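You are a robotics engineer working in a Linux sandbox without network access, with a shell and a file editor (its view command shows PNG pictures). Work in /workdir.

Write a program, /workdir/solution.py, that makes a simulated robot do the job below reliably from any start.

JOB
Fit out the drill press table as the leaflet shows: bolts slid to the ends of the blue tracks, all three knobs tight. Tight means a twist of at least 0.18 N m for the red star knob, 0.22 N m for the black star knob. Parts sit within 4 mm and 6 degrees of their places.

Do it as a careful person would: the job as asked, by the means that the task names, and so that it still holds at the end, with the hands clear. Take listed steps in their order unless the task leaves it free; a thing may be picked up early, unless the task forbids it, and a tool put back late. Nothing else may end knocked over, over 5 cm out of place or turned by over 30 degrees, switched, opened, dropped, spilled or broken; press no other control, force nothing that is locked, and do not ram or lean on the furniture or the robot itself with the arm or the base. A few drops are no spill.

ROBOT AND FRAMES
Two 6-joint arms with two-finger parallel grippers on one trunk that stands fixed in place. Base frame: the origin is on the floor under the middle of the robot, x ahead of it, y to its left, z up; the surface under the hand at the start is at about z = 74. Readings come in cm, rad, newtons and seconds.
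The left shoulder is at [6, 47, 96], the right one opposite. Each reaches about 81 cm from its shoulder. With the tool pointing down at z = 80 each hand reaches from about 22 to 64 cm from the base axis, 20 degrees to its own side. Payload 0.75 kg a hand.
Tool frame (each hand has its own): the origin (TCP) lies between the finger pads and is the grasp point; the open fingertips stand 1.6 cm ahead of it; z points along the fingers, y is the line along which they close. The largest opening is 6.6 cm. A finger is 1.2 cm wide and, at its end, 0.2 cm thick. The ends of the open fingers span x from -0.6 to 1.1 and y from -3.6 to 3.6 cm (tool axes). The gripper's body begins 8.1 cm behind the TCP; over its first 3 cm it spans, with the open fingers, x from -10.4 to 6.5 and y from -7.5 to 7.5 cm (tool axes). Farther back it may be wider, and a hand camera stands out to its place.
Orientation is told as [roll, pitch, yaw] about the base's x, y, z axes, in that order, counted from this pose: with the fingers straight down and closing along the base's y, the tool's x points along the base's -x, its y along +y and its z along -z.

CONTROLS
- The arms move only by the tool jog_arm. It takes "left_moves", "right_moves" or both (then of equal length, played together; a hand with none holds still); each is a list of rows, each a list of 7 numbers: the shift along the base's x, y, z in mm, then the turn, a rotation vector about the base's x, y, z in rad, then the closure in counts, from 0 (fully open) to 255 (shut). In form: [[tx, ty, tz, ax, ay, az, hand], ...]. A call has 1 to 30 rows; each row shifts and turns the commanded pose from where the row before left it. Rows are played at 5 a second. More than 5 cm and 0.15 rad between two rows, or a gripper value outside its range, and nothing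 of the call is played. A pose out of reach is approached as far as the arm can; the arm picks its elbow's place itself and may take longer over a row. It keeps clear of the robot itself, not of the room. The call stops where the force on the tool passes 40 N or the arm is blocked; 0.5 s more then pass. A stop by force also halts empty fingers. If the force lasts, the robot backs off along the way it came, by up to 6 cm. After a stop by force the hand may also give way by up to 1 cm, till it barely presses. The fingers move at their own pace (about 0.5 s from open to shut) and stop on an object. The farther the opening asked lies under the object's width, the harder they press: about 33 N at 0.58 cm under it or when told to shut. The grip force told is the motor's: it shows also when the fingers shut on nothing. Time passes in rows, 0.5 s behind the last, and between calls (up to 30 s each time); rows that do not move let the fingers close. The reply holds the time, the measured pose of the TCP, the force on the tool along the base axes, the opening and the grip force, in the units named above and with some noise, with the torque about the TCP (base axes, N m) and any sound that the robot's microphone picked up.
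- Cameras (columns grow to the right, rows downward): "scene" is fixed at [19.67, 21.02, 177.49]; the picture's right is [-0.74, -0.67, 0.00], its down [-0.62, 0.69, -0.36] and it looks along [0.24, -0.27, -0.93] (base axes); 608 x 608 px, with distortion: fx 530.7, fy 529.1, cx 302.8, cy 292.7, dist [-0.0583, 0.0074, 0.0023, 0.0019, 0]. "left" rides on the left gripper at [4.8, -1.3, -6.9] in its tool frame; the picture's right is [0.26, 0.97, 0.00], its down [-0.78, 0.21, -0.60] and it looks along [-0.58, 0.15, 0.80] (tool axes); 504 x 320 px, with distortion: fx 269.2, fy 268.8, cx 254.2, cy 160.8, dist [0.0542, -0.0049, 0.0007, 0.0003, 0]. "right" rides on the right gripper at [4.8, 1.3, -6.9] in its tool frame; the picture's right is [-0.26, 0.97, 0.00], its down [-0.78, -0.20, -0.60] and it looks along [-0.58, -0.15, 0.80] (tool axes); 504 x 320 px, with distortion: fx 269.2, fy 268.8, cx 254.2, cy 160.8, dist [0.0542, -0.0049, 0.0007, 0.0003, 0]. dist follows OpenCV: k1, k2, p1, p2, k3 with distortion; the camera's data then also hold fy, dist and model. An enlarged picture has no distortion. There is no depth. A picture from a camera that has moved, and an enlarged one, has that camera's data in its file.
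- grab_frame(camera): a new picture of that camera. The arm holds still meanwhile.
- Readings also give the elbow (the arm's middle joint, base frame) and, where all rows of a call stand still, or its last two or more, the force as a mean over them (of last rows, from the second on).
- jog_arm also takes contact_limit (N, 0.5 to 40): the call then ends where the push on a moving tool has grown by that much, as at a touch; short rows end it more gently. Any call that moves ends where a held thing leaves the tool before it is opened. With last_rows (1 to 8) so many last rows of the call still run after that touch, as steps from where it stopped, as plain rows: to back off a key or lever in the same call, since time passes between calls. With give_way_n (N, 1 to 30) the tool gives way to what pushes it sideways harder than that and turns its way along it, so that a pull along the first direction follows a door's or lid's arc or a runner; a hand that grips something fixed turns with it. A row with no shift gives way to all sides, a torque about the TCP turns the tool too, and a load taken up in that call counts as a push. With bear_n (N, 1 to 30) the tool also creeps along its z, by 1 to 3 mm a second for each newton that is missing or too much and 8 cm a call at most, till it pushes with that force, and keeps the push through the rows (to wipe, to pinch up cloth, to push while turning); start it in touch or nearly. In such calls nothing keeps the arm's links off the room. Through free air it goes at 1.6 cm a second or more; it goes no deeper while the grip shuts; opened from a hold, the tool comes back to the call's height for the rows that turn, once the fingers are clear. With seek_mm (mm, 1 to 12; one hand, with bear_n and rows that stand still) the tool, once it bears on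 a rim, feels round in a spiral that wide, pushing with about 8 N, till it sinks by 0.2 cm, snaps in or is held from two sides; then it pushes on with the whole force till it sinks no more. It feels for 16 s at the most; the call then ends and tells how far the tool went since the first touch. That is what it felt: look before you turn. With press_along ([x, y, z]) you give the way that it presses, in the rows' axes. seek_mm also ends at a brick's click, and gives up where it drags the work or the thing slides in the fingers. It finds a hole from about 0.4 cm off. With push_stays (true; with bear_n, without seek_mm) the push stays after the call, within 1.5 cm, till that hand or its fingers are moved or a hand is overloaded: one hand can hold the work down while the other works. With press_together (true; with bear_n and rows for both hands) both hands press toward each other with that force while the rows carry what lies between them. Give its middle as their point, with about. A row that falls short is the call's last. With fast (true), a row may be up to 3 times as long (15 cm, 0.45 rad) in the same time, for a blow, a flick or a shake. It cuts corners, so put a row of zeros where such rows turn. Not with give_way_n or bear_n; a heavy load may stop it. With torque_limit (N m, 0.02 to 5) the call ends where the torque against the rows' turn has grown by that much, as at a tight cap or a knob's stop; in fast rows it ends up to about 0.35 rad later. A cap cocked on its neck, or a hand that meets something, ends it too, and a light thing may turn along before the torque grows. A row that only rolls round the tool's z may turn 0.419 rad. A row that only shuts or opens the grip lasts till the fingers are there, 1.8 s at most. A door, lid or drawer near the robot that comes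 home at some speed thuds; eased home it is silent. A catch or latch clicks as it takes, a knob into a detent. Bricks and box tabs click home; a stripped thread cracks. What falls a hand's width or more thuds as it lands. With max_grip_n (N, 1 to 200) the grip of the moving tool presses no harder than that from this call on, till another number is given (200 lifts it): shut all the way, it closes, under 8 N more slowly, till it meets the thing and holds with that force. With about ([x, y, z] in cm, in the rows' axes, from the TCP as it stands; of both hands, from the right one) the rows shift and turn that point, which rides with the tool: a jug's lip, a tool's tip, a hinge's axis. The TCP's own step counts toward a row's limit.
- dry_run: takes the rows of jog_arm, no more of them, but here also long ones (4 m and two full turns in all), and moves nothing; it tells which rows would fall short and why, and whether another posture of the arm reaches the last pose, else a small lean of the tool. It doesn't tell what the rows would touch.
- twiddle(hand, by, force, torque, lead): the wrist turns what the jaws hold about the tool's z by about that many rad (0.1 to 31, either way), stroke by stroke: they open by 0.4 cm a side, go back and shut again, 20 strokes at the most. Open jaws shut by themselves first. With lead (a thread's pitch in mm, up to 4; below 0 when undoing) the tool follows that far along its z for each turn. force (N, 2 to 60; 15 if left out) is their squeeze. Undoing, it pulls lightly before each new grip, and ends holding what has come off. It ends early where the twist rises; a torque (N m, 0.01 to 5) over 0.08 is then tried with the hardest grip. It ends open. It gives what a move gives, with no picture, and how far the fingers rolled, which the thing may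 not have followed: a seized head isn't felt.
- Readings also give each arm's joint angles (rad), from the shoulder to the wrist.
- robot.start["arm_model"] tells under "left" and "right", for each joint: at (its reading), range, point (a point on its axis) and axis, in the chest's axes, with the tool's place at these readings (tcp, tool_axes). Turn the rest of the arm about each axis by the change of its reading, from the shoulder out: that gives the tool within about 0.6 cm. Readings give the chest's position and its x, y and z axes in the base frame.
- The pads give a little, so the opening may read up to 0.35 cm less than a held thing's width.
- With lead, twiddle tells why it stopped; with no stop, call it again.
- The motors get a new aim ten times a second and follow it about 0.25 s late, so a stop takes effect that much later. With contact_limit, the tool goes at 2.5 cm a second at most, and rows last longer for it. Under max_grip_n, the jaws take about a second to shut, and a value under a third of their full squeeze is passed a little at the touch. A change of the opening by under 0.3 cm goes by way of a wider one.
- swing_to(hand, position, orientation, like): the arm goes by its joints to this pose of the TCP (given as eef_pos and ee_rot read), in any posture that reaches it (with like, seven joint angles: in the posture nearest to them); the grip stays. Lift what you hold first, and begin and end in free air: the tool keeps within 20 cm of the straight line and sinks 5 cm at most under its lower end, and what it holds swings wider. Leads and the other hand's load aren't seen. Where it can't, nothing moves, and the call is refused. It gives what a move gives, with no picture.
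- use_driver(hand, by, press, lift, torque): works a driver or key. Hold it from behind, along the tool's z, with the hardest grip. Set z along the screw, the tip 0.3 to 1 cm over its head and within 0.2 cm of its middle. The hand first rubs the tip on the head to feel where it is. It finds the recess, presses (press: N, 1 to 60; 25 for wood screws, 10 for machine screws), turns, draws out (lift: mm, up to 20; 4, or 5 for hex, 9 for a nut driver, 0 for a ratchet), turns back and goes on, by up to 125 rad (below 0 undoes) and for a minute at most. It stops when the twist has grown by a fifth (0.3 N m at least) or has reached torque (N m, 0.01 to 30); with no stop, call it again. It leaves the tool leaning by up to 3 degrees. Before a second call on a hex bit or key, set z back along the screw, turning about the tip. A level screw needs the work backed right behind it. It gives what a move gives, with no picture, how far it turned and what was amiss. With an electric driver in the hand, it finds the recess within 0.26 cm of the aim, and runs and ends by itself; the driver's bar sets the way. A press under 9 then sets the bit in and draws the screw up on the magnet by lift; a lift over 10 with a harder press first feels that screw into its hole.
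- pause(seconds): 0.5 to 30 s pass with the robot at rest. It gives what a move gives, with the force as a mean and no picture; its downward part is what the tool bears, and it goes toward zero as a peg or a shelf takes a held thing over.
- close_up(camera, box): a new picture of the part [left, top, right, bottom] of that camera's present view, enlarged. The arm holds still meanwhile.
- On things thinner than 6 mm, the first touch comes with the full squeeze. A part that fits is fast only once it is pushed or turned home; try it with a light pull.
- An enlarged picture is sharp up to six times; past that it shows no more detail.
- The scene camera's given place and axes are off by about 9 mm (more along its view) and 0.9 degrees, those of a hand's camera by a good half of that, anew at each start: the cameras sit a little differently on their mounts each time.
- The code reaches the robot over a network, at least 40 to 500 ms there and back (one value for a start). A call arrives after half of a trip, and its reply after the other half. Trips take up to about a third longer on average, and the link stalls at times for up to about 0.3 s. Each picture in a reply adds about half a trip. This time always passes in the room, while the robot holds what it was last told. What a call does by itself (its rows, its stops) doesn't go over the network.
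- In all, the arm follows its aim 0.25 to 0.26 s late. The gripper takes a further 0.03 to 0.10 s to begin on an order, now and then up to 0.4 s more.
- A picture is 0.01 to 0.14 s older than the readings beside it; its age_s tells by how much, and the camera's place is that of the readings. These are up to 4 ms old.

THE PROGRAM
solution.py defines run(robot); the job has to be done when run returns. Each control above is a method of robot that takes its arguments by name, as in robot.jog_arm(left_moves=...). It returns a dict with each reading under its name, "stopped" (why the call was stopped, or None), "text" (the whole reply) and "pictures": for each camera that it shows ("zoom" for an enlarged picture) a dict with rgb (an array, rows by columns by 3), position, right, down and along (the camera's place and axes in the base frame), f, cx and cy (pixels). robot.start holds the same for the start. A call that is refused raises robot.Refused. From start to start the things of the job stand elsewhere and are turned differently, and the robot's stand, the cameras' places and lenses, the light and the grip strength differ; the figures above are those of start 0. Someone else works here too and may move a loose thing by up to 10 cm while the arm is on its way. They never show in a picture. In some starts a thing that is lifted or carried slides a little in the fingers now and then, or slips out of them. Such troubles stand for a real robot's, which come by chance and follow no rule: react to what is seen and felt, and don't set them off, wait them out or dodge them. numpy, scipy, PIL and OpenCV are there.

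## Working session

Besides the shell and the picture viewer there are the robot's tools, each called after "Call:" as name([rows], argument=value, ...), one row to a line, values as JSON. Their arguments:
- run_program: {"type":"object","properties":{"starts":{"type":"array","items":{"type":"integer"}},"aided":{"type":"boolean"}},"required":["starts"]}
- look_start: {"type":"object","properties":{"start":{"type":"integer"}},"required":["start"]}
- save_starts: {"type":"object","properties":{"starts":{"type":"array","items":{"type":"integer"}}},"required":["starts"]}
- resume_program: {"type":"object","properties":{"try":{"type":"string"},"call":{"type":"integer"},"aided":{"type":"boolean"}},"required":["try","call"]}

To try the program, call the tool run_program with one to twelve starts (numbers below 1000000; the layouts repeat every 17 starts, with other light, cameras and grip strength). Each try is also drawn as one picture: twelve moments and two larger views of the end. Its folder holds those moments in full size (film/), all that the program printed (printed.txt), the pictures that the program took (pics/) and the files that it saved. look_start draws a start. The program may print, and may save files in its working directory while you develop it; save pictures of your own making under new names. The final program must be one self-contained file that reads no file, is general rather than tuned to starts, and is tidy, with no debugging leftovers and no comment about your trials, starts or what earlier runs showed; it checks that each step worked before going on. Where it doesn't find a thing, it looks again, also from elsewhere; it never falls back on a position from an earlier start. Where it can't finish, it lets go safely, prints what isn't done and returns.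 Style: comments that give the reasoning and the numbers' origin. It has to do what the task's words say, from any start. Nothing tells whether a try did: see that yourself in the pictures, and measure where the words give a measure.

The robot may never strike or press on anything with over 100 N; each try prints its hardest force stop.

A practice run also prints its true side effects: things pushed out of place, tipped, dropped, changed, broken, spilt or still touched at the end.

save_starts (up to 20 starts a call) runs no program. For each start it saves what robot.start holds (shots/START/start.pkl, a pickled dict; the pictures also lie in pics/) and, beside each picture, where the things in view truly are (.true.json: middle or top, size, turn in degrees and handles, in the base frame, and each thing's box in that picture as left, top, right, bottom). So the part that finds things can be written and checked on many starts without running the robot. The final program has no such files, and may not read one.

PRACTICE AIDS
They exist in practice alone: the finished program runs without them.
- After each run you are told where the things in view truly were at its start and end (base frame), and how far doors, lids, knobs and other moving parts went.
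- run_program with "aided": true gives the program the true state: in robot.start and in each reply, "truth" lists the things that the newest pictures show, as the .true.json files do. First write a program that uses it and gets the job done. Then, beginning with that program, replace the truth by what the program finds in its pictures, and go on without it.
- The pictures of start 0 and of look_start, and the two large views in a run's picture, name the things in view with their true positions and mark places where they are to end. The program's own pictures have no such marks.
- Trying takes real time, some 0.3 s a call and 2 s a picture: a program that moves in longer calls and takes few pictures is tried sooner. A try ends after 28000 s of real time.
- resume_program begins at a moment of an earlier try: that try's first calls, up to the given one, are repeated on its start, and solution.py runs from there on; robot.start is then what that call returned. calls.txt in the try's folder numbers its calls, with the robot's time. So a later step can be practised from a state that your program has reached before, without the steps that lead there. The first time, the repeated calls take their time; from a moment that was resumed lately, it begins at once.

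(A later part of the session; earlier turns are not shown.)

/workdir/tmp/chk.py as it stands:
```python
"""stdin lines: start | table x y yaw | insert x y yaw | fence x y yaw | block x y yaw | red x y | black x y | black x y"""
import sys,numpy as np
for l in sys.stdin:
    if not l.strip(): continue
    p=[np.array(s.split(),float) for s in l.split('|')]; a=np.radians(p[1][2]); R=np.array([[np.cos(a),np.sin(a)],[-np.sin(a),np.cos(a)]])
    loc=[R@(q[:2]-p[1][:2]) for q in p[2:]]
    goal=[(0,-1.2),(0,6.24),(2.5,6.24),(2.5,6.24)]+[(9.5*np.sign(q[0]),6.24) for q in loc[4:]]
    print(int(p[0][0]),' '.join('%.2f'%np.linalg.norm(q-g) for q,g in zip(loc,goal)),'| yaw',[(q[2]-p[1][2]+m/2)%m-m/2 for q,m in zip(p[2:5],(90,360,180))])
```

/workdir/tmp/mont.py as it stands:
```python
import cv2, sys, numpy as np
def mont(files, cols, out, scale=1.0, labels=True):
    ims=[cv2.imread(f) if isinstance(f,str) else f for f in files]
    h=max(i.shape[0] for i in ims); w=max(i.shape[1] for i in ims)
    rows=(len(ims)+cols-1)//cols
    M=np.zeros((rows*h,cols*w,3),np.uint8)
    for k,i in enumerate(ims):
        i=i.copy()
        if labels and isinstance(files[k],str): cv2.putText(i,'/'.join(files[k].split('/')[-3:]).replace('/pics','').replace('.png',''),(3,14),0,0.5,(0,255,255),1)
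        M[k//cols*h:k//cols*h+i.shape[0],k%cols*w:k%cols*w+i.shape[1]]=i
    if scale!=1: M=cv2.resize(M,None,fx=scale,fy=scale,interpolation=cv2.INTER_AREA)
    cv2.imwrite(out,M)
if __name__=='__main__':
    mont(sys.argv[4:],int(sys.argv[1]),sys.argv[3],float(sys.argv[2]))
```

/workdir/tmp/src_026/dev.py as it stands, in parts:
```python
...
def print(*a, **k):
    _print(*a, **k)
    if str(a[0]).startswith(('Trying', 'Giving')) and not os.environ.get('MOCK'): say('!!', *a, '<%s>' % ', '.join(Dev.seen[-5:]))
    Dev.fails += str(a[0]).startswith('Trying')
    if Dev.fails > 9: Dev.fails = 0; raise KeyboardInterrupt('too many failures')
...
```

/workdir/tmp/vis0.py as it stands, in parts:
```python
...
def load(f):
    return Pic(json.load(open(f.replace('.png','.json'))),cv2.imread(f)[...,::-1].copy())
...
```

Call:
run_program(starts=[612,613,614,616,617,618,620,622,623,624,625,626])

```text
start 612: the program ran to its end; ended at 1697 s after 849 calls; force stops 0; side effects: none; picture: runs/026_start612/film.png
truly, at the start (base frame, cm): drill press table middle [50.6, 2.0, 75.2], turned 98.0 degrees; square insert middle [49.4, 42.8, 74.7], turned -101.0 degrees; cherry fence middle [52.8, 25.4, 76.8], turned 1.0 degrees; stop block middle [35.6, 36.4, 75.9], turned -108.0 degrees; track bolt middle [43.7, -24.2, 77.2], turned -73.0 degrees; wide washer middle [46.6, -33.7, 76.3], turned -73.0 degrees; track bolt middle [45.2, -29.0, 77.2], turned -73.0 degrees; wide washer middle [48.1, -38.5, 76.3], turned -73.0 degrees; red star knob middle [71.0, -31.1, 75.1], turned 85.0 degrees; black star knob middle [55.3, -27.5, 75.1], turned 0.0 degrees; black star knob middle [33.1, -37.7, 75.1], turned -88.0 degrees; hardware board middle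 [45.9, -31.3, 75.1], turned -73.0 degrees
truly, at the end (base frame, cm): drill press table middle [33.8, -4.5, 75.2], turned 98.0 degrees; square insert middle [35.0, -4.3, 75.7], turned 98.0 degrees; cherry fence middle [27.5, -5.4, 79.2], turned 98.0 degrees; stop block middle [27.3, -2.9, 79.3], turned -82.0 degrees; wide washer middle [26.3, 4.0, 80.1], turned 16.0 degrees; wide washer middle [28.9, -14.8, 80.1], turned -3.0 degrees; red star knob middle [27.2, -2.9, 82.3], turned 12.0 degrees; black star knob middle [26.3, 4.0, 81.3], turned -49.0 degrees; black star knob middle [28.9, -14.8, 81.3], turned -115.0 degrees; oak tool handle middle [49.5, -85.6, 80.5], turned -90.0 degrees; maple tool handle middle [49.5, -91.2, 80.5], turned -90.0 degrees; ebony tool handle middle [49.5, -96.8, 80.5], turned -90.0 degrees
Trying again: the black knob is not to be made out in the hand.
Trying again: the black knob is not to be made out in the hand.
Trying again: the black knob is not to be made out in the hand.
Trying again: the black knob does not go into its place.
Trying again: the black knob has slipped too far in the fingers.
All parts are in place and the knobs are tight.

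start 613: the program ran to its end; ended at 1529 s after 743 calls; force stops 0; side effects: none; picture: runs/026_start613/film.png
truly, at the start (base frame, cm): drill press table middle [45.1, 10.4, 75.2], turned 169.0 degrees; square insert middle [53.1, 28.5, 74.7], turned 107.0 degrees; cherry fence middle [38.7, 37.9, 76.8], turned -86.0 degrees; stop block middle [54.7, 37.3, 75.9], turned 148.0 degrees; track bolt middle [48.4, -19.2, 77.2], turned -88.0 degrees; wide washer middle [48.8, -29.2, 76.3], turned -88.0 degrees; track bolt middle [48.6, -24.2, 77.2], turned -88.0 degrees; wide washer middle [48.9, -34.2, 76.3], turned -88.0 degrees; red star knob middle [61.7, -34.3, 75.1], turned 94.0 degrees; black star knob middle [29.5, -15.7, 75.1], turned -152.0 degrees; black star knob middle [37.6, -17.5, 75.1], turned -134.0 degrees; hardware board middle [48.7, -26.7, 75.1], turned -88.0 degrees
truly, at the end (base frame, cm): drill press table middle [39.3, -2.2, 75.2], turned 171.0 degrees; square insert middle [39.5, -1.0, 75.7], turned -9.0 degrees; cherry fence middle [38.3, -8.3, 79.2], turned 171.0 degrees; stop block middle [36.0, -7.9, 79.3], turned -9.0 degrees; wide washer middle [29.0, -6.8, 80.1], turned -44.0 degrees; wide washer middle [47.7, -9.8, 80.1], turned 4.0 degrees; red star knob middle [35.9, -7.9, 82.3], turned 88.0 degrees; black star knob middle [28.9, -6.8, 81.3], turned -165.0 degrees; black star knob middle [47.7, -9.8, 81.3], turned 136.0 degrees; oak tool handle middle [49.5, -85.6, 80.5], turned -90.0 degrees; maple tool handle middle [49.5, -91.2, 80.5], turned -90.0 degrees
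All parts are in place and the knobs are tight.

start 614: the program ran to its end; ended at 1847 s after 812 calls; force stops 0; side effects: none; picture: runs/026_start614/film.png
truly, at the start (base frame, cm): drill press table middle [49.2, 22.7, 75.2], turned 100.0 degrees; square insert middle [60.9, 50.2, 74.7], turned 161.0 degrees; cherry fence middle [40.9, 59.9, 76.8], turned -109.0 degrees; stop block middle [30.0, 32.7, 75.9], turned 53.0 degrees; track bolt middle [42.4, -3.6, 77.2], turned -110.0 degrees; wide washer middle [39.0, -13.0, 76.3], turned -110.0 degrees; track bolt middle [40.7, -8.3, 77.2], turned -110.0 degrees; wide washer middle [37.3, -17.7, 76.3], turned -110.0 degrees; red star knob middle [26.6, -28.7, 75.1], turned -161.0 degrees; black star knob middle [33.3, 6.1, 75.1], turned -82.0 degrees; black star knob middle [53.9, -6.4, 75.1], turned 71.0 degrees; hardware board middle [39.8, -10.7, 75.1], turned -110.0 degrees
truly, at the end (base frame, cm): drill press table middle [32.2, 15.3, 75.2], turned 101.0 degrees; square insert middle [33.4, 15.5, 75.7], turned 101.0 degrees; cherry fence middle [26.0, 14.2, 79.2], turned 100.0 degrees; stop block middle [25.5, 16.6, 79.3], turned 101.0 degrees; wide washer middle [24.3, 23.5, 80.1], turned -117.0 degrees; wide washer middle [27.8, 4.8, 80.1], turned -110.0 degrees; red star knob middle [25.6, 16.6, 82.3], turned -171.0 degrees; black star knob middle [24.3, 23.5, 81.3], turned -112.0 degrees; black star knob middle [27.8, 4.8, 81.3], turned 63.0 degrees; oak tool handle middle [44.5, -70.6, 80.5], turned -90.0 degrees; maple tool handle middle [44.5, -76.2, 80.5], turned -90.0 degrees; ebony tool handle middle [44.5, -81.8, 80.5], turned -90.0 degrees; drying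 board middle [44.5, -79.0, 74.8], turned -90.0 degrees; padauk tool handle middle [44.5, -87.4, 80.5], turned -90.0 degrees
All parts are in place and the knobs are tight.

start 616: the program ran to its end; ended at 1889 s after 790 calls; force stops 0; side effects: none; picture: runs/026_start616/film.png
truly, at the start (base frame, cm): drill press table middle [53.7, 12.9, 75.2], turned 100.0 degrees; square insert middle [39.7, 46.7, 74.7], turned -169.0 degrees; cherry fence middle [47.3, 33.9, 76.8], turned -7.0 degrees; stop block middle [56.1, 52.3, 75.9], turned -62.0 degrees; track bolt middle [51.0, -9.2, 77.2], turned -94.0 degrees; wide washer middle [50.3, -19.1, 76.3], turned -94.0 degrees; track bolt middle [50.6, -14.1, 77.2], turned -94.0 degrees; wide washer middle [49.9, -24.1, 76.3], turned -94.0 degrees; red star knob middle [62.1, -23.9, 75.1], turned 44.0 degrees; black star knob middle [31.5, -23.2, 75.1], turned -90.0 degrees; black star knob middle [35.7, -32.1, 75.1], turned 33.0 degrees; hardware board middle [50.4, -16.6, 75.1], turned -94.0 degrees
truly, at the end (base frame, cm): drill press table middle [32.8, 5.3, 75.2], turned 98.0 degrees; square insert middle [34.0, 5.4, 75.7], turned 98.0 degrees; cherry fence middle [26.6, 4.3, 79.2], turned 98.0 degrees; stop block middle [26.2, 6.9, 79.3], turned -82.0 degrees; wide washer middle [27.9, -5.1, 80.1], turned -60.0 degrees; red star knob middle [26.3, 6.8, 82.3], turned -56.0 degrees; black star knob middle [25.3, 13.8, 81.3], turned -119.0 degrees; black star knob middle [28.0, -5.0, 81.3], turned -37.0 degrees; maple tool handle middle [49.5, -81.2, 80.5], turned -90.0 degrees; ebony tool handle middle [49.5, -86.8, 80.5], turned -90.0 degrees; drying board middle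 [49.5, -84.0, 74.8], turned -90.0 degrees; padauk tool handle middle [49.5, -92.4, 80.5], turned -90.0 degrees
All parts are in place and the knobs are tight.

start 617: the program ran to its end; ended at 942 s after 550 calls; force stops 0; side effects: none; picture: runs/026_start617/film.png
truly, at the start (base frame, cm): drill press table middle [55.0, -4.1, 75.2], turned -94.0 degrees; square insert middle [50.4, 34.4, 74.7], turned -140.0 degrees; cherry fence middle [41.4, 18.0, 76.8], turned -8.0 degrees; stop block middle [60.4, 21.7, 75.9], turned -163.0 degrees; track bolt middle [46.6, -23.3, 77.2], turned -90.0 degrees; wide washer middle [46.7, -33.3, 76.3], turned -90.0 degrees; track bolt middle [46.7, -28.3, 77.2], turned -90.0 degrees; wide washer middle [46.7, -38.3, 76.3], turned -90.0 degrees; red star knob middle [36.0, -9.6, 75.1], turned -38.0 degrees; black star knob middle [38.1, -40.7, 75.1], turned 111.0 degrees; black star knob middle [44.9, -44.6, 75.1], turned 6.0 degrees; hardware board middle [46.7, -30.8, 75.1], turned -90.0 degrees
truly, at the end (base frame, cm): drill press table middle [37.3, -2.7, 75.2], turned -94.0 degrees; square insert middle [36.1, -2.6, 75.7], turned 86.0 degrees; cherry fence middle [43.5, -3.0, 79.2], turned -93.0 degrees; stop block middle [60.4, 21.7, 75.9], turned -163.0 degrees; track bolt middle [44.1, 6.4, 78.3], turned -94.0 degrees; wide washer middle [44.1, 6.5, 80.1], turned -23.0 degrees; track bolt middle [42.9, -12.6, 78.3], turned -97.0 degrees; wide washer middle [42.9, -12.5, 80.1], turned -51.0 degrees; red star knob middle [38.5, -23.7, 75.1], turned -89.0 degrees; black star knob middle [38.1, -40.7, 75.1], turned 111.0 degrees; black star knob middle [42.9, -12.6, 81.6],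 turned -166.0 degrees; oak tool handle middle [49.5, -90.6, 80.5], turned -90.0 degrees; maple tool handle middle [49.5, -96.2, 80.5], turned -90.0 degrees
Trying again: the fence has slid back.
Trying again: the fence has slid back.
Trying again: the fence has slid back.
Trying again: the fence has slid back.
Trying again: the fence has slid back.
Trying again: the fence has slid back.
Trying again: the fence has slid back.
Giving up: the fence has slid back.
Not done: black knob, black knob, stop block, red knob

start 618: the program ran to its end; ended at 1598 s after 795 calls; force stops 0; side effects: none; picture: runs/026_start618/film.png
truly, at the start (base frame, cm): drill press table middle [48.7, 13.2, 75.2], turned -171.0 degrees; square insert middle [26.5, 24.0, 74.7], turned 61.0 degrees; cherry fence middle [46.7, 32.4, 76.8], turned -174.0 degrees; stop block middle [40.2, 47.8, 75.9], turned 146.0 degrees; track bolt middle [56.6, -3.9, 77.2], turned -118.0 degrees; wide washer middle [52.0, -12.7, 76.3], turned -118.0 degrees; track bolt middle [54.3, -8.3, 77.2], turned -118.0 degrees; wide washer middle [49.7, -17.2, 76.3], turned -118.0 degrees; red star knob middle [26.7, -13.4, 75.1], turned 18.0 degrees; black star knob middle [31.8, -20.8, 75.1], turned -21.0 degrees; black star knob middle [46.4, -30.4, 75.1], turned -98.0 degrees; hardware board middle [53.2, -10.5, 75.1], turned -118.0 degrees
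truly, at the end (base frame, cm): drill press table middle [35.6, 11.0, 75.2], turned -170.0 degrees; square insert middle [35.4, 12.2, 75.7], turned 10.0 degrees; cherry fence middle [36.6, 4.9, 79.2], turned -170.0 degrees; stop block middle [34.1, 4.5, 79.3], turned 10.0 degrees; wide washer middle [27.3, 3.3, 80.1], turned -50.0 degrees; red star knob middle [34.2, 4.5, 82.3], turned -11.0 degrees; black star knob middle [46.0, 6.6, 81.3], turned -58.0 degrees; black star knob middle [27.3, 3.3, 81.3], turned -86.0 degrees; oak tool handle middle [44.5, -70.6, 80.5], turned -90.0 degrees; maple tool handle middle [44.5, -76.2, 80.5], turned -90.0 degrees; ebony tool handle middle [44.5, -81.8, 80.5], turned -90.0 degrees; drying board middle [44.5, -79.0, 74.8], turned -90.0 degrees; padauk tool handle middle [44.5, -87.4, 80.5], turned -90.0 degrees
All parts are in place and the knobs are tight.

start 620: the program ran to its end; ended at 1674 s after 802 calls; force stops 0; side effects: none; picture: runs/026_start620/film.png
truly, at the start (base frame, cm): drill press table middle [44.1, 12.9, 75.2], turned 121.0 degrees; square insert middle [36.0, 35.0, 74.7], turned 175.0 degrees; cherry fence middle [55.5, 36.7, 76.8], turned -3.0 degrees; stop block middle [48.1, 53.7, 75.9], turned -165.0 degrees; track bolt middle [57.4, -8.8, 77.2], turned -92.0 degrees; wide washer middle [57.0, -18.8, 76.3], turned -92.0 degrees; track bolt middle [57.2, -13.8, 77.2], turned -92.0 degrees; wide washer middle [56.8, -23.8, 76.3], turned -92.0 degrees; red star knob middle [49.5, -37.3, 75.1], turned 137.0 degrees; black star knob middle [39.0, -14.8, 75.1], turned -146.0 degrees; black star knob middle [47.4, -23.3, 75.1], turned 49.0 degrees; hardware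 board middle [57.1, -16.3, 75.1], turned -92.0 degrees
truly, at the end (base frame, cm): drill press table middle [37.7, 3.4, 75.2], turned 121.0 degrees; square insert middle [38.7, 4.0, 75.7], turned 121.0 degrees; cherry fence middle [32.4, 0.1, 79.2], turned 121.0 degrees; stop block middle [31.1, 2.3, 79.3], turned 121.0 degrees; wide washer middle [27.4, 8.3, 80.1], turned -50.0 degrees; wide washer middle [37.3, -8.0, 80.1], turned -55.0 degrees; red star knob middle [31.1, 2.2, 82.3], turned 143.0 degrees; black star knob middle [27.5, 8.3, 81.3], turned -160.0 degrees; black star knob middle [37.3, -8.0, 81.3], turned 25.0 degrees; maple tool handle middle [49.5, -81.2, 80.5], turned -90.0 degrees; ebony tool handle middle [49.5, -86.8, 80.5], turned -90.0 degrees; drying board middle [49.5, -84.0, 74.8], turned -90.0 degrees; padauk tool handle middle [49.5, -92.4, 80.5], turned -90.0 degrees
All parts are in place and the knobs are tight.

start 622: the program ran to its end; ended at 1599 s after 820 calls; force stops 0; side effects: none; picture: runs/026_start622/film.png
truly, at the start (base frame, cm): drill press table middle [47.3, 12.4, 75.2], turned 79.0 degrees; square insert middle [40.3, 41.9, 74.7], turned -114.0 degrees; cherry fence middle [46.2, 33.3, 76.8], turned 4.0 degrees; stop block middle [53.5, 48.5, 75.9], turned -24.0 degrees; track bolt middle [41.9, -9.1, 77.2], turned -66.0 degrees; wide washer middle [46.0, -18.2, 76.3], turned -66.0 degrees; track bolt middle [44.0, -13.6, 77.2], turned -66.0 degrees; wide washer middle [48.1, -22.7, 76.3], turned -66.0 degrees; red star knob middle [29.0, 12.3, 75.1], turned 59.0 degrees; black star knob middle [64.9, -22.6, 75.1], turned -44.0 degrees; black star knob middle [39.8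, -37.8, 75.1], turned 176.0 degrees; hardware board middle [45.0, -15.9, 75.1], turned -66.0 degrees; fence leaflet middle [76.9, 3.4, 87.3], turned -91.0 degrees
truly, at the end (base frame, cm): drill press table middle [35.2, 12.7, 75.2], turned 77.0 degrees; square insert middle [36.3, 12.4, 75.7], turned -103.0 degrees; cherry fence middle [29.1, 14.1, 79.2], turned 77.0 degrees; stop block middle [29.6, 16.6, 79.3], turned -102.0 degrees; wide washer middle [27.0, 4.8, 80.1], turned 29.0 degrees; red star knob middle [29.6, 16.5, 82.3], turned 47.0 degrees; black star knob middle [31.2, 23.3, 81.3], turned -27.0 degrees; black star knob middle [27.0, 4.8, 81.3], turned 159.0 degrees; maple tool handle middle [49.5, -81.2, 80.5], turned -90.0 degrees; ebony tool handle middle [49.5, -86.8, 80.5], turned -90.0 degrees; drying board middle [49.5, -84.0, 74.8], turned -90.0 degrees; padauk tool handle middle [49.5, -92.4, 80.5], turned -90.0 degrees
Trying again: the table is not where it was.
All parts are in place and the knobs are tight.

start 623: the program ran to its end; ended at 1721 s after 766 calls; force stops 0; side effects: none; picture: runs/026_start623/film.png
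truly, at the start (base frame, cm): drill press table middle [47.6, 1.9, 75.2], turned -166.0 degrees; square insert middle [38.9, 35.0, 74.7], turned 10.0 degrees; cherry fence middle [51.6, 22.6, 76.8], turned -162.0 degrees; stop block middle [57.4, 33.2, 75.9], turned 73.0 degrees; track bolt middle [47.5, -25.1, 77.2], turned -88.0 degrees; wide washer middle [47.9, -35.1, 76.3], turned -88.0 degrees; track bolt middle [47.7, -30.1, 77.2], turned -88.0 degrees; wide washer middle [48.1, -40.1, 76.3], turned -88.0 degrees; red star knob middle [61.9, -18.9, 75.1], turned -167.0 degrees; black star knob middle [30.4, -36.3, 75.1], turned 97.0 degrees; black star knob middle [38.1, -38.0, 75.1], turned 53.0 degrees; hardware board middle [47.8, -32.6, 75.1], turned -88.0 degrees
truly, at the end (base frame, cm): drill press table middle [39.3, -9.9, 75.2], turned -166.0 degrees; square insert middle [39.0, -8.7, 75.7], turned -167.0 degrees; cherry fence middle [40.7, -15.9, 79.2], turned -167.0 degrees; stop block middle [38.3, -16.4, 79.3], turned 13.0 degrees; wide washer middle [50.0, -13.7, 80.1], turned -88.0 degrees; wide washer middle [31.5, -18.0, 80.1], turned -60.0 degrees; red star knob middle [38.3, -16.4, 82.3], turned 104.0 degrees; black star knob middle [50.0, -13.6, 81.3], turned 22.0 degrees; black star knob middle [31.5, -17.9, 81.3], turned 105.0 degrees; oak tool handle middle [49.5, -85.6, 80.5], turned -90.0 degrees; maple tool handle middle [49.5, -91.2, 80.5], turned -90.0 degrees
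Trying again: the insert is not where it was.
Trying again: the black knob is not where it was.
All parts are in place and the knobs are tight.

start 624: the program ran to its end; ended at 1449 s after 731 calls; force stops 0; side effects: none; picture: runs/026_start624/film.png
truly, at the start (base frame, cm): drill press table middle [51.6, -2.5, 75.2], turned 178.0 degrees; square insert middle [46.6, 21.3, 74.7], turned -99.0 degrees; cherry fence middle [62.1, 26.9, 76.8], turned 81.0 degrees; stop block middle [32.0, 23.7, 75.9], turned 47.0 degrees; track bolt middle [57.2, -20.6, 77.2], turned -64.0 degrees; wide washer middle [61.6, -29.7, 76.3], turned -64.0 degrees; track bolt middle [59.4, -25.1, 77.2], turned -64.0 degrees; wide washer middle [63.7, -34.2, 76.3], turned -64.0 degrees; red star knob middle [31.2, -22.9, 75.1], turned 175.0 degrees; black star knob middle [45.1, -43.3, 75.1], turned 93.0 degrees; black star knob middle [45.8, -23.2, 75.1], turned 176.0 degrees; hardware board middle [60.5, -27.4, 75.1], turned -64.0 degrees
truly, at the end (base frame, cm): drill press table middle [39.3, -8.8, 75.2], turned 178.0 degrees; square insert middle [39.4, -7.5, 75.7], turned 178.0 degrees; cherry fence middle [39.2, -15.0, 79.2], turned 179.0 degrees; stop block middle [36.6, -14.9, 79.3], turned -2.0 degrees; wide washer middle [29.6, -14.7, 80.1], turned -19.0 degrees; wide washer middle [48.6, -15.2, 80.1], turned -63.0 degrees; red star knob middle [36.7, -14.9, 82.3], turned 154.0 degrees; black star knob middle [48.6, -15.1, 81.3], turned 86.0 degrees; black star knob middle [29.6, -14.7, 81.3], turned 110.0 degrees; oak tool handle middle [49.5, -85.6, 80.5], turned -90.0 degrees; maple tool handle middle [49.5, -91.2, 80.5],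 turned -90.0 degrees
All parts are in place and the knobs are tight.

start 625: the program ran to its end; ended at 1563 s after 816 calls; force stops 0; side effects: none; picture: runs/026_start625/film.png
truly, at the start (base frame, cm): drill press table middle [48.1, 8.1, 75.2], turned 79.0 degrees; square insert middle [61.4, 31.3, 74.7], turned 7.0 degrees; cherry fence middle [47.9, 42.3, 76.8], turned -96.0 degrees; stop block middle [39.2, 39.7, 75.9], turned 155.0 degrees; track bolt middle [58.2, -16.2, 77.2], turned -102.0 degrees; wide washer middle [56.1, -26.0, 76.3], turned -102.0 degrees; track bolt middle [57.1, -21.1, 77.2], turned -102.0 degrees; wide washer middle [55.0, -30.9, 76.3], turned -102.0 degrees; black star knob middle [38.9, -43.0, 75.1], turned -178.0 degrees; oak tool handle middle [54.5, -80.6, 80.5], turned -90.0 degrees; maple tool handle middle [54.5, -86.2, 80.5], turned -90.0 degrees; ebony tool handle middle [54.5, -91.8, 80.5], turned -90.0 degrees; drying board middle [54.5, -89.0, 74.8], turned -90.0 degrees; padauk tool handle middle [54.5, -97.4, 80.5], turned -90.0 degrees
truly, at the end (base frame, cm): drill press table middle [37.2, -10.1, 75.2], turned 80.0 degrees; square insert middle [38.3, -10.3, 75.7], turned -9.0 degrees; cherry fence middle [31.1, -9.0, 79.2], turned 80.0 degrees; stop block middle [31.5, -6.5, 79.3], turned 80.0 degrees; track bolt middle [32.6, 0.3, 78.4], turned -105.0 degrees; wide washer middle [32.7, 0.3, 80.1], turned -47.0 degrees; wide washer middle [29.5, -18.4, 80.1], turned -53.0 degrees; red star knob middle [31.5, -6.6, 82.3], turned 51.0 degrees; black star knob middle [32.6, 0.3, 81.3], turned -19.0 degrees; black star knob middle [29.5, -18.4, 81.3], turned -132.0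 degrees; oak tool handle middle [54.5, -80.6, 80.5], turned -90.0 degrees; maple tool handle middle [54.5, -86.2, 80.5], turned -90.0 degrees
All parts are in place and the knobs are tight.

start 626: the program ran to its end; ended at 1697 s after 801 calls; force stops 0; side effects: none; picture: runs/026_start626/film.png
truly, at the start (base frame, cm): drill press table middle [48.3, 9.6, 75.2], turned -180.0 degrees; square insert middle [58.1, 43.6, 74.7], turned -126.0 degrees; cherry fence middle [64.3, 29.8, 76.8], turned -158.0 degrees; stop block middle [37.0, 36.1, 75.9], turned 125.0 degrees; track bolt middle [54.0, -20.5, 77.2], turned -66.0 degrees; wide washer middle [58.1, -29.7, 76.3], turned -66.0 degrees; track bolt middle [56.0, -25.1, 77.2], turned -66.0 degrees; wide washer middle [60.1, -34.3, 76.3], turned -66.0 degrees; red star knob middle [41.8, -5.4, 75.1], turned 44.0 degrees; black star knob middle [40.7, -16.6, 75.1], turned 170.0 degrees; black star knob middle [31.7, -31.2, 75.1], turned -131.0 degrees; hardware board middle [57.0, -27.4, 75.1], turned -66.0 degrees
truly, at the end (base frame, cm): drill press table middle [38.1, -7.3, 75.2], turned -178.0 degrees; square insert middle [38.1, -6.1, 75.7], turned 92.0 degrees; cherry fence middle [38.3, -13.5, 79.2], turned -177.0 degrees; stop block middle [35.8, -13.6, 79.3], turned 3.0 degrees; wide washer middle [47.8, -13.1, 80.1], turned -56.0 degrees; wide washer middle [28.8, -13.9, 80.1], turned -44.0 degrees; red star knob middle [35.8, -13.6, 82.3], turned 100.0 degrees; black star knob middle [47.8, -13.0, 81.3], turned 149.0 degrees; black star knob middle [28.8, -13.8, 81.3], turned -146.0 degrees; oak tool handle middle [49.5, -85.6, 80.5], turned -90.0 degrees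; maple tool handle middle [49.5, -91.2, 80.5], turned -90.0 degrees; ebony tool handle middle [49.5, -96.8, 80.5], turned -90.0 degrees
Trying again: the insert is not where it was.
Trying again: the fence is not where it was.
All parts are in place and the knobs are tight.
```

```bash
cd /workdir; python3 tmp/chk.py <<'E'
612|33.8 -4.5 98|35.0 -4.3 98|27.5 -5.4 98|27.3 -2.9 -82|27.2 -2.9|26.3 4.0|28.9 -14.8
613|39.3 -2.2 171|39.5 -1.0 -9|38.3 -8.3 171|36.0 -7.9 -9|35.9 -7.9|28.9 -6.8|47.7 -9.8
614|32.2 15.3 101|33.4 15.5 101|26.0 14.2 100|25.5 16.6 101|25.6 16.6|24.3 23.5|27.8 4.8
616|32.8 5.3 98|34.0 5.4 98|26.6 4.3 98|26.2 6.9 -82|26.3 6.8|25.3 13.8|28.0 -5.0
617|37.3 -2.7 -94|36.1 -2.6 86|43.5 -3.0 -93|43.3 -5.6 -93|43.3 -5.6|44.1 6.4|42.9 -12.6
618|35.6 11.0 -170|35.4 12.2 10|36.6 4.9 -170|34.1 4.5 10|34.2 4.5|46.0 6.6|27.3 3.3
620|37.7 3.4 121|38.7 4.0 121|32.4 0.1 121|31.1 2.3 121|31.1 2.2|27.5 8.3|37.3 -8.0
622|35.2 12.7 77|36.3 12.4 -103|29.1 14.1 77|29.6 16.6 -102|29.6 16.5|31.2 23.3|27.0 4.8
623|39.3 -9.9 -166|39.0 -8.7 -167|40.7 -15.9 -167|38.3 -16.4 13|38.3 -16.4|50.0 -13.6|31.5 -17.9
624|39.3 -8.8 178|39.4 -7.5 178|39.2 -15.0 179|36.6 -14.9 -2|36.7 -14.9|48.6 -15.1|29.6 -14.7
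625|37.2 -10.1 80|38.3 -10.3 -9|31.1 -9.0 80|31.5 -6.5 80|31.5 -6.6|32.6 0.3|29.5 -18.4
626|38.1 -7.3 -178|38.1 -6.1 92|38.3 -13.5 -177|35.8 -13.6 3|35.8 -13.6|47.8 -13.0|28.8 -13.8
E
ls runs/026_start617/pics | grep png | sed 's/\.png//' | tail -62 | tr '\n' ' '; echo; ls runs/026_start612/pics | grep png | sed 's/\.png//' | sed -n '100,190p' | tr '\n' ' '; python3 tmp/mont.py 6 0.62 tmp/m522.png $(ls runs/026_start617/pics/*.png | tail -42 | head -24)
```

```text
612 0.03 0.12 0.03 0.07 0.04 0.05 | yaw [np.float64(0.0), np.float64(0.0), np.float64(0.0)]
613 0.02 0.07 0.16 0.09 0.09 0.05 | yaw [np.float64(0.0), np.float64(0.0), np.float64(0.0)]
614 0.04 0.12 0.10 0.04 0.08 0.09 | yaw [np.float64(0.0), np.float64(-1.0), np.float64(0.0)]
616 0.07 0.13 0.07 0.11 0.04 0.06 | yaw [np.float64(0.0), np.float64(0.0), np.float64(0.0)]
617 0.02 0.14 0.06 0.06 0.11 0.04 | yaw [np.float64(0.0), np.float64(1.0), np.float64(1.0)]
618 0.02 0.10 0.15 0.08 0.10 0.10 | yaw [np.float64(0.0), np.float64(0.0), np.float64(0.0)]
620 0.03 0.10 0.05 0.13 0.05 0.07 | yaw [np.float64(0.0), np.float64(0.0), np.float64(0.0)]
622 0.08 0.02 0.10 0.09 0.08 0.05 | yaw [np.float64(0.0), np.float64(0.0), np.float64(1.0)]
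623 0.04 0.12 0.18 0.18 0.06 0.36 | yaw [np.float64(-1.0), np.float64(-1.0), np.float64(-1.0)]
624 0.12 0.12 0.05 0.13 0.27 0.01 | yaw [np.float64(0.0), np.float64(1.0), np.float64(0.0)]
625 0.08 0.05 0.06 0.05 0.11 0.10 | yaw [np.float64(1.0), np.float64(0.0), np.float64(0.0)]
626 0.04 0.04 0.03 0.03 0.21 0.07 | yaw [np.float64(0.0), np.float64(1.0), np.float64(1.0)]
320_zoom 323_zoom 327_right 330_zoom 332_zoom 334_zoom 340_right 341_zoom 347_left 348_zoom 355_right 356_zoom 360_right 362_zoom 365_zoom 370_right 372_zoom 374_zoom 383_right 394_right 405_right 406_zoom 410_right 412_zoom 415_zoom 423_right 433_right 434_zoom 438_right 440_zoom 443_zoom 451_right 461_right 462_zoom 466_right 469_zoom 472_zoom 479_right 489_right 490_zoom 495_right 497_zoom 501_zoom 508_right 519_right 520_zoom 524_right 526_zoom 529_zoom 536_right 547_right 548_zoom 552_right 554_zoom 557_zoom 564_right 575_right 576_zoom 580_right 582_zoom 586_zoom 593_right 
397_right 401_right 405_right 409_right 413_zoom 415_zoom 418_zoom 420_zoom 423_zoom 425_zoom 429_zoom 431_zoom 434_zoom 436_zoom 439_zoom 441_zoom 447_right 450_zoom 452_zoom 456_right 458_zoom 460_zoom 467_right 468_zoom 474_right 476_zoom 480_zoom 484_right 487_zoom 489_zoom 499_right 512_right 522_right 533_right 543_right 556_right 568_right 583_right 584_zoom 587_right 588_zoom 592_right 594_zoom 597_zoom 601_right 604_zoom 606_zoom 609_zoom 611_zoom 620_right 630_right 643_right 658_right 671_right 681_right 694_right 714_right 715_zoom 721_left 725_zoom 728_zoom 732_left 735_zoom 737_zoom 739_zoom 745_left 746_zoom 753_right 756_zoom 761_zoom 766_right 769_zoom 771_zoom 777_zoom 782_right 785_zoom 789_zoom 793_right 796_zoom 798_zoom 808_right 818_right 830_right 841_right 851_right 862_right 878_right 906_right 907_zoom 
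```

View /workdir/tmp/m522.png

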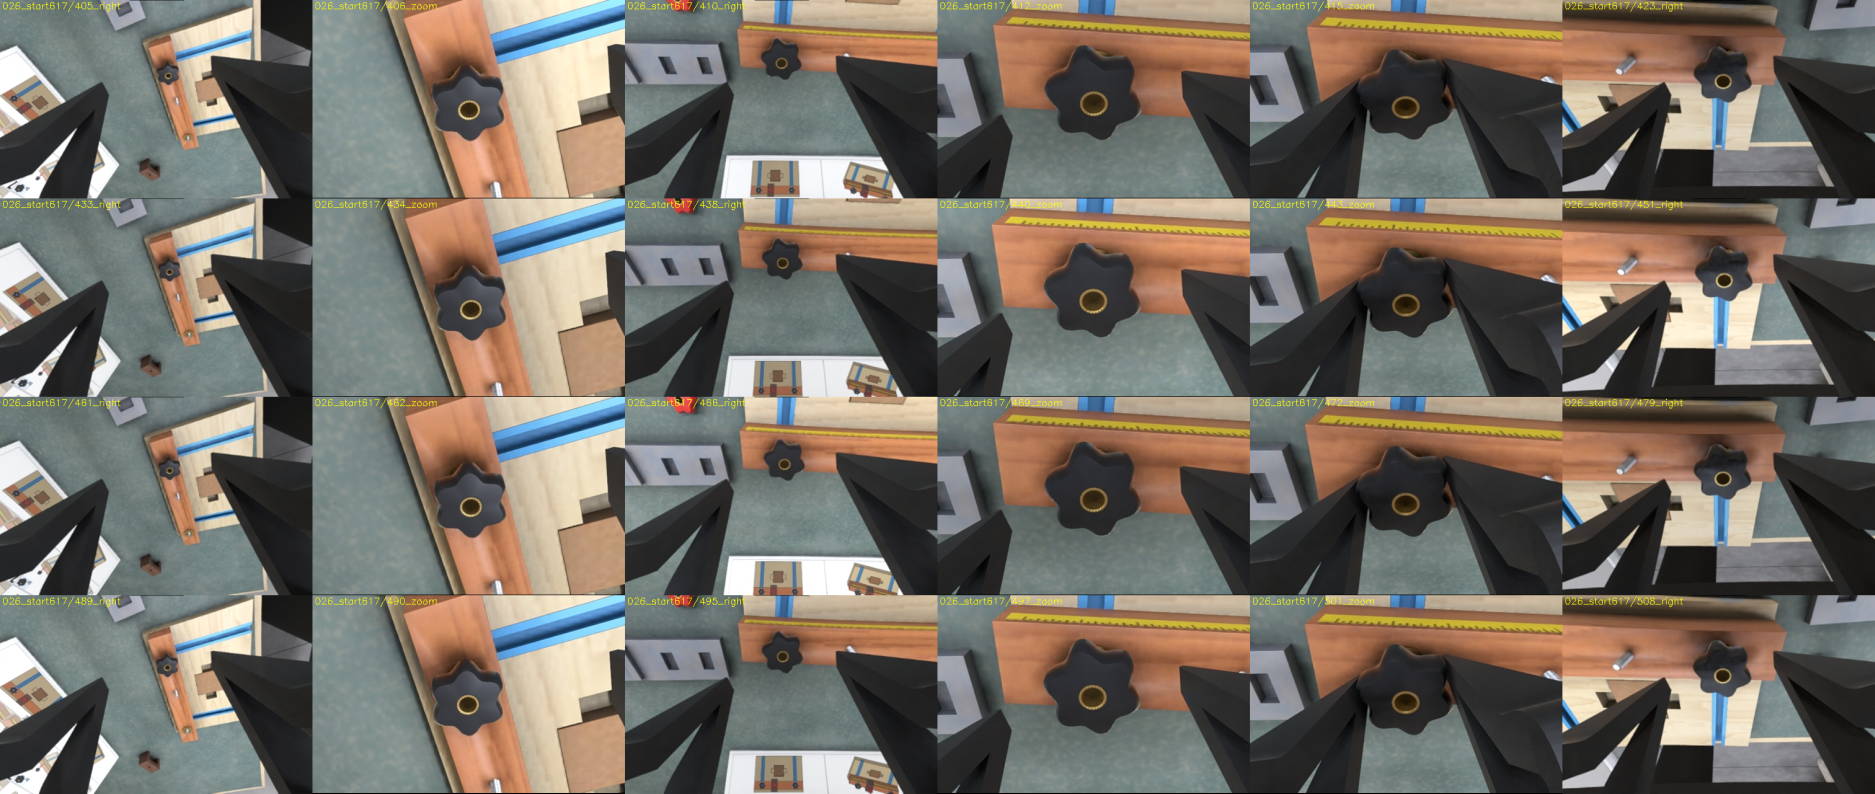

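```bash
cd /workdir; p=runs/026_start612/pics; ls $p | grep png | sed 's/\.png//' | sed -n '88,101p' | tr '\n' ' '; python3 tmp/mont.py 6 0.62 tmp/m522.png $(ls $p/*.png | sed -n '98,106p') $p/{441_zoom,447_right,450_zoom,452_zoom,456_right,458_zoom,460_zoom,467_right,468_zoom}.png; python3 - <<'E'
import json,numpy as np
for n in ['397_right','401_right','405_right','409_right','413_zoom','415_zoom','418_zoom','420_zoom','441_zoom','447_right','450_zoom','452_zoom','456_right','458_zoom','460_zoom']:
    d=json.load(open(f'/workdir/runs/026_start612/pics/{n}.json')); print(n,d['position'],np.round(d['along'],2))
E
grep -c " tighten" runs/02[234]_*/trace.txt | awk -F: '$2>3'
```

```text
354_left 355_zoom 362_right 363_zoom 367_right 369_zoom 374_zoom 381_right 382_zoom 386_right 389_zoom 393_zoom 397_right 401_right 397_right [22.42, 1.96, 93.93] [ 0.5   0.27 -0.82]
401_right [22.54, 1.96, 93.86] [ 0.5   0.27 -0.82]
405_right [22.49, 1.98, 93.8] [ 0.5   0.26 -0.82]
409_right [33.4, -8.17, 89.39] [ 0.29  0.49 -0.82]
413_zoom [33.62, -8.05, 86.97] [ 0.3   0.49 -0.82]
415_zoom [33.77, -7.94, 86.78] [ 0.31  0.5  -0.81]
418_zoom [33.62, -8.04, 86.78] [ 0.3   0.49 -0.82]
420_zoom [33.72, -7.89, 86.54] [ 0.31  0.5  -0.81]
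441_zoom [33.54, -7.88, 86.03] [ 0.29  0.49 -0.82]
447_right [22.68, 2.04, 94.04] [ 0.5   0.27 -0.82]
450_zoom [19.75, -0.63, 87.93] [ 0.78  0.5  -0.38]
452_zoom [20.27, -0.4, 87.22] [ 0.76  0.49 -0.43]
456_right [28.09, -4.78, 86.78] [ 0.9   0.04 -0.43]
458_zoom [28.05, -4.55, 83.35] [ 0.9   0.05 -0.43]
460_zoom [27.78, -4.7, 82.63] [ 0.9   0.04 -0.42]
runs/022_start208/trace.txt:41
runs/022_start212/trace.txt:74
runs/022_start215/trace.txt:26
runs/022_start219/trace.txt:29
runs/022_start227/trace.txt:40
runs/022_start229/trace.txt:16
runs/022_start239/trace.txt:28
runs/022_start71/trace.txt:37
runs/023_start306/trace.txt:42
runs/023_start309/trace.txt:36
runs/023_start311/trace.txt:29
runs/023_start313/trace.txt:74
runs/023_start315/trace.txt:35
runs/023_start316/trace.txt:50
runs/023_start318/trace.txt:24
runs/024_start408/trace.txt:50
runs/024_start409/trace.txt:45
runs/024_start410/trace.txt:36
runs/024_start411/trace.txt:26
runs/024_start412/trace.txt:32
runs/024_start413/trace.txt:38
runs/024_start414/trace.txt:25
runs/024_start415/trace.txt:18
runs/024_start416/trace.txt:43
runs/024_start418/trace.txt:28
runs/024_start421/trace.txt:51
runs/024_start424/trace.txt:35
```

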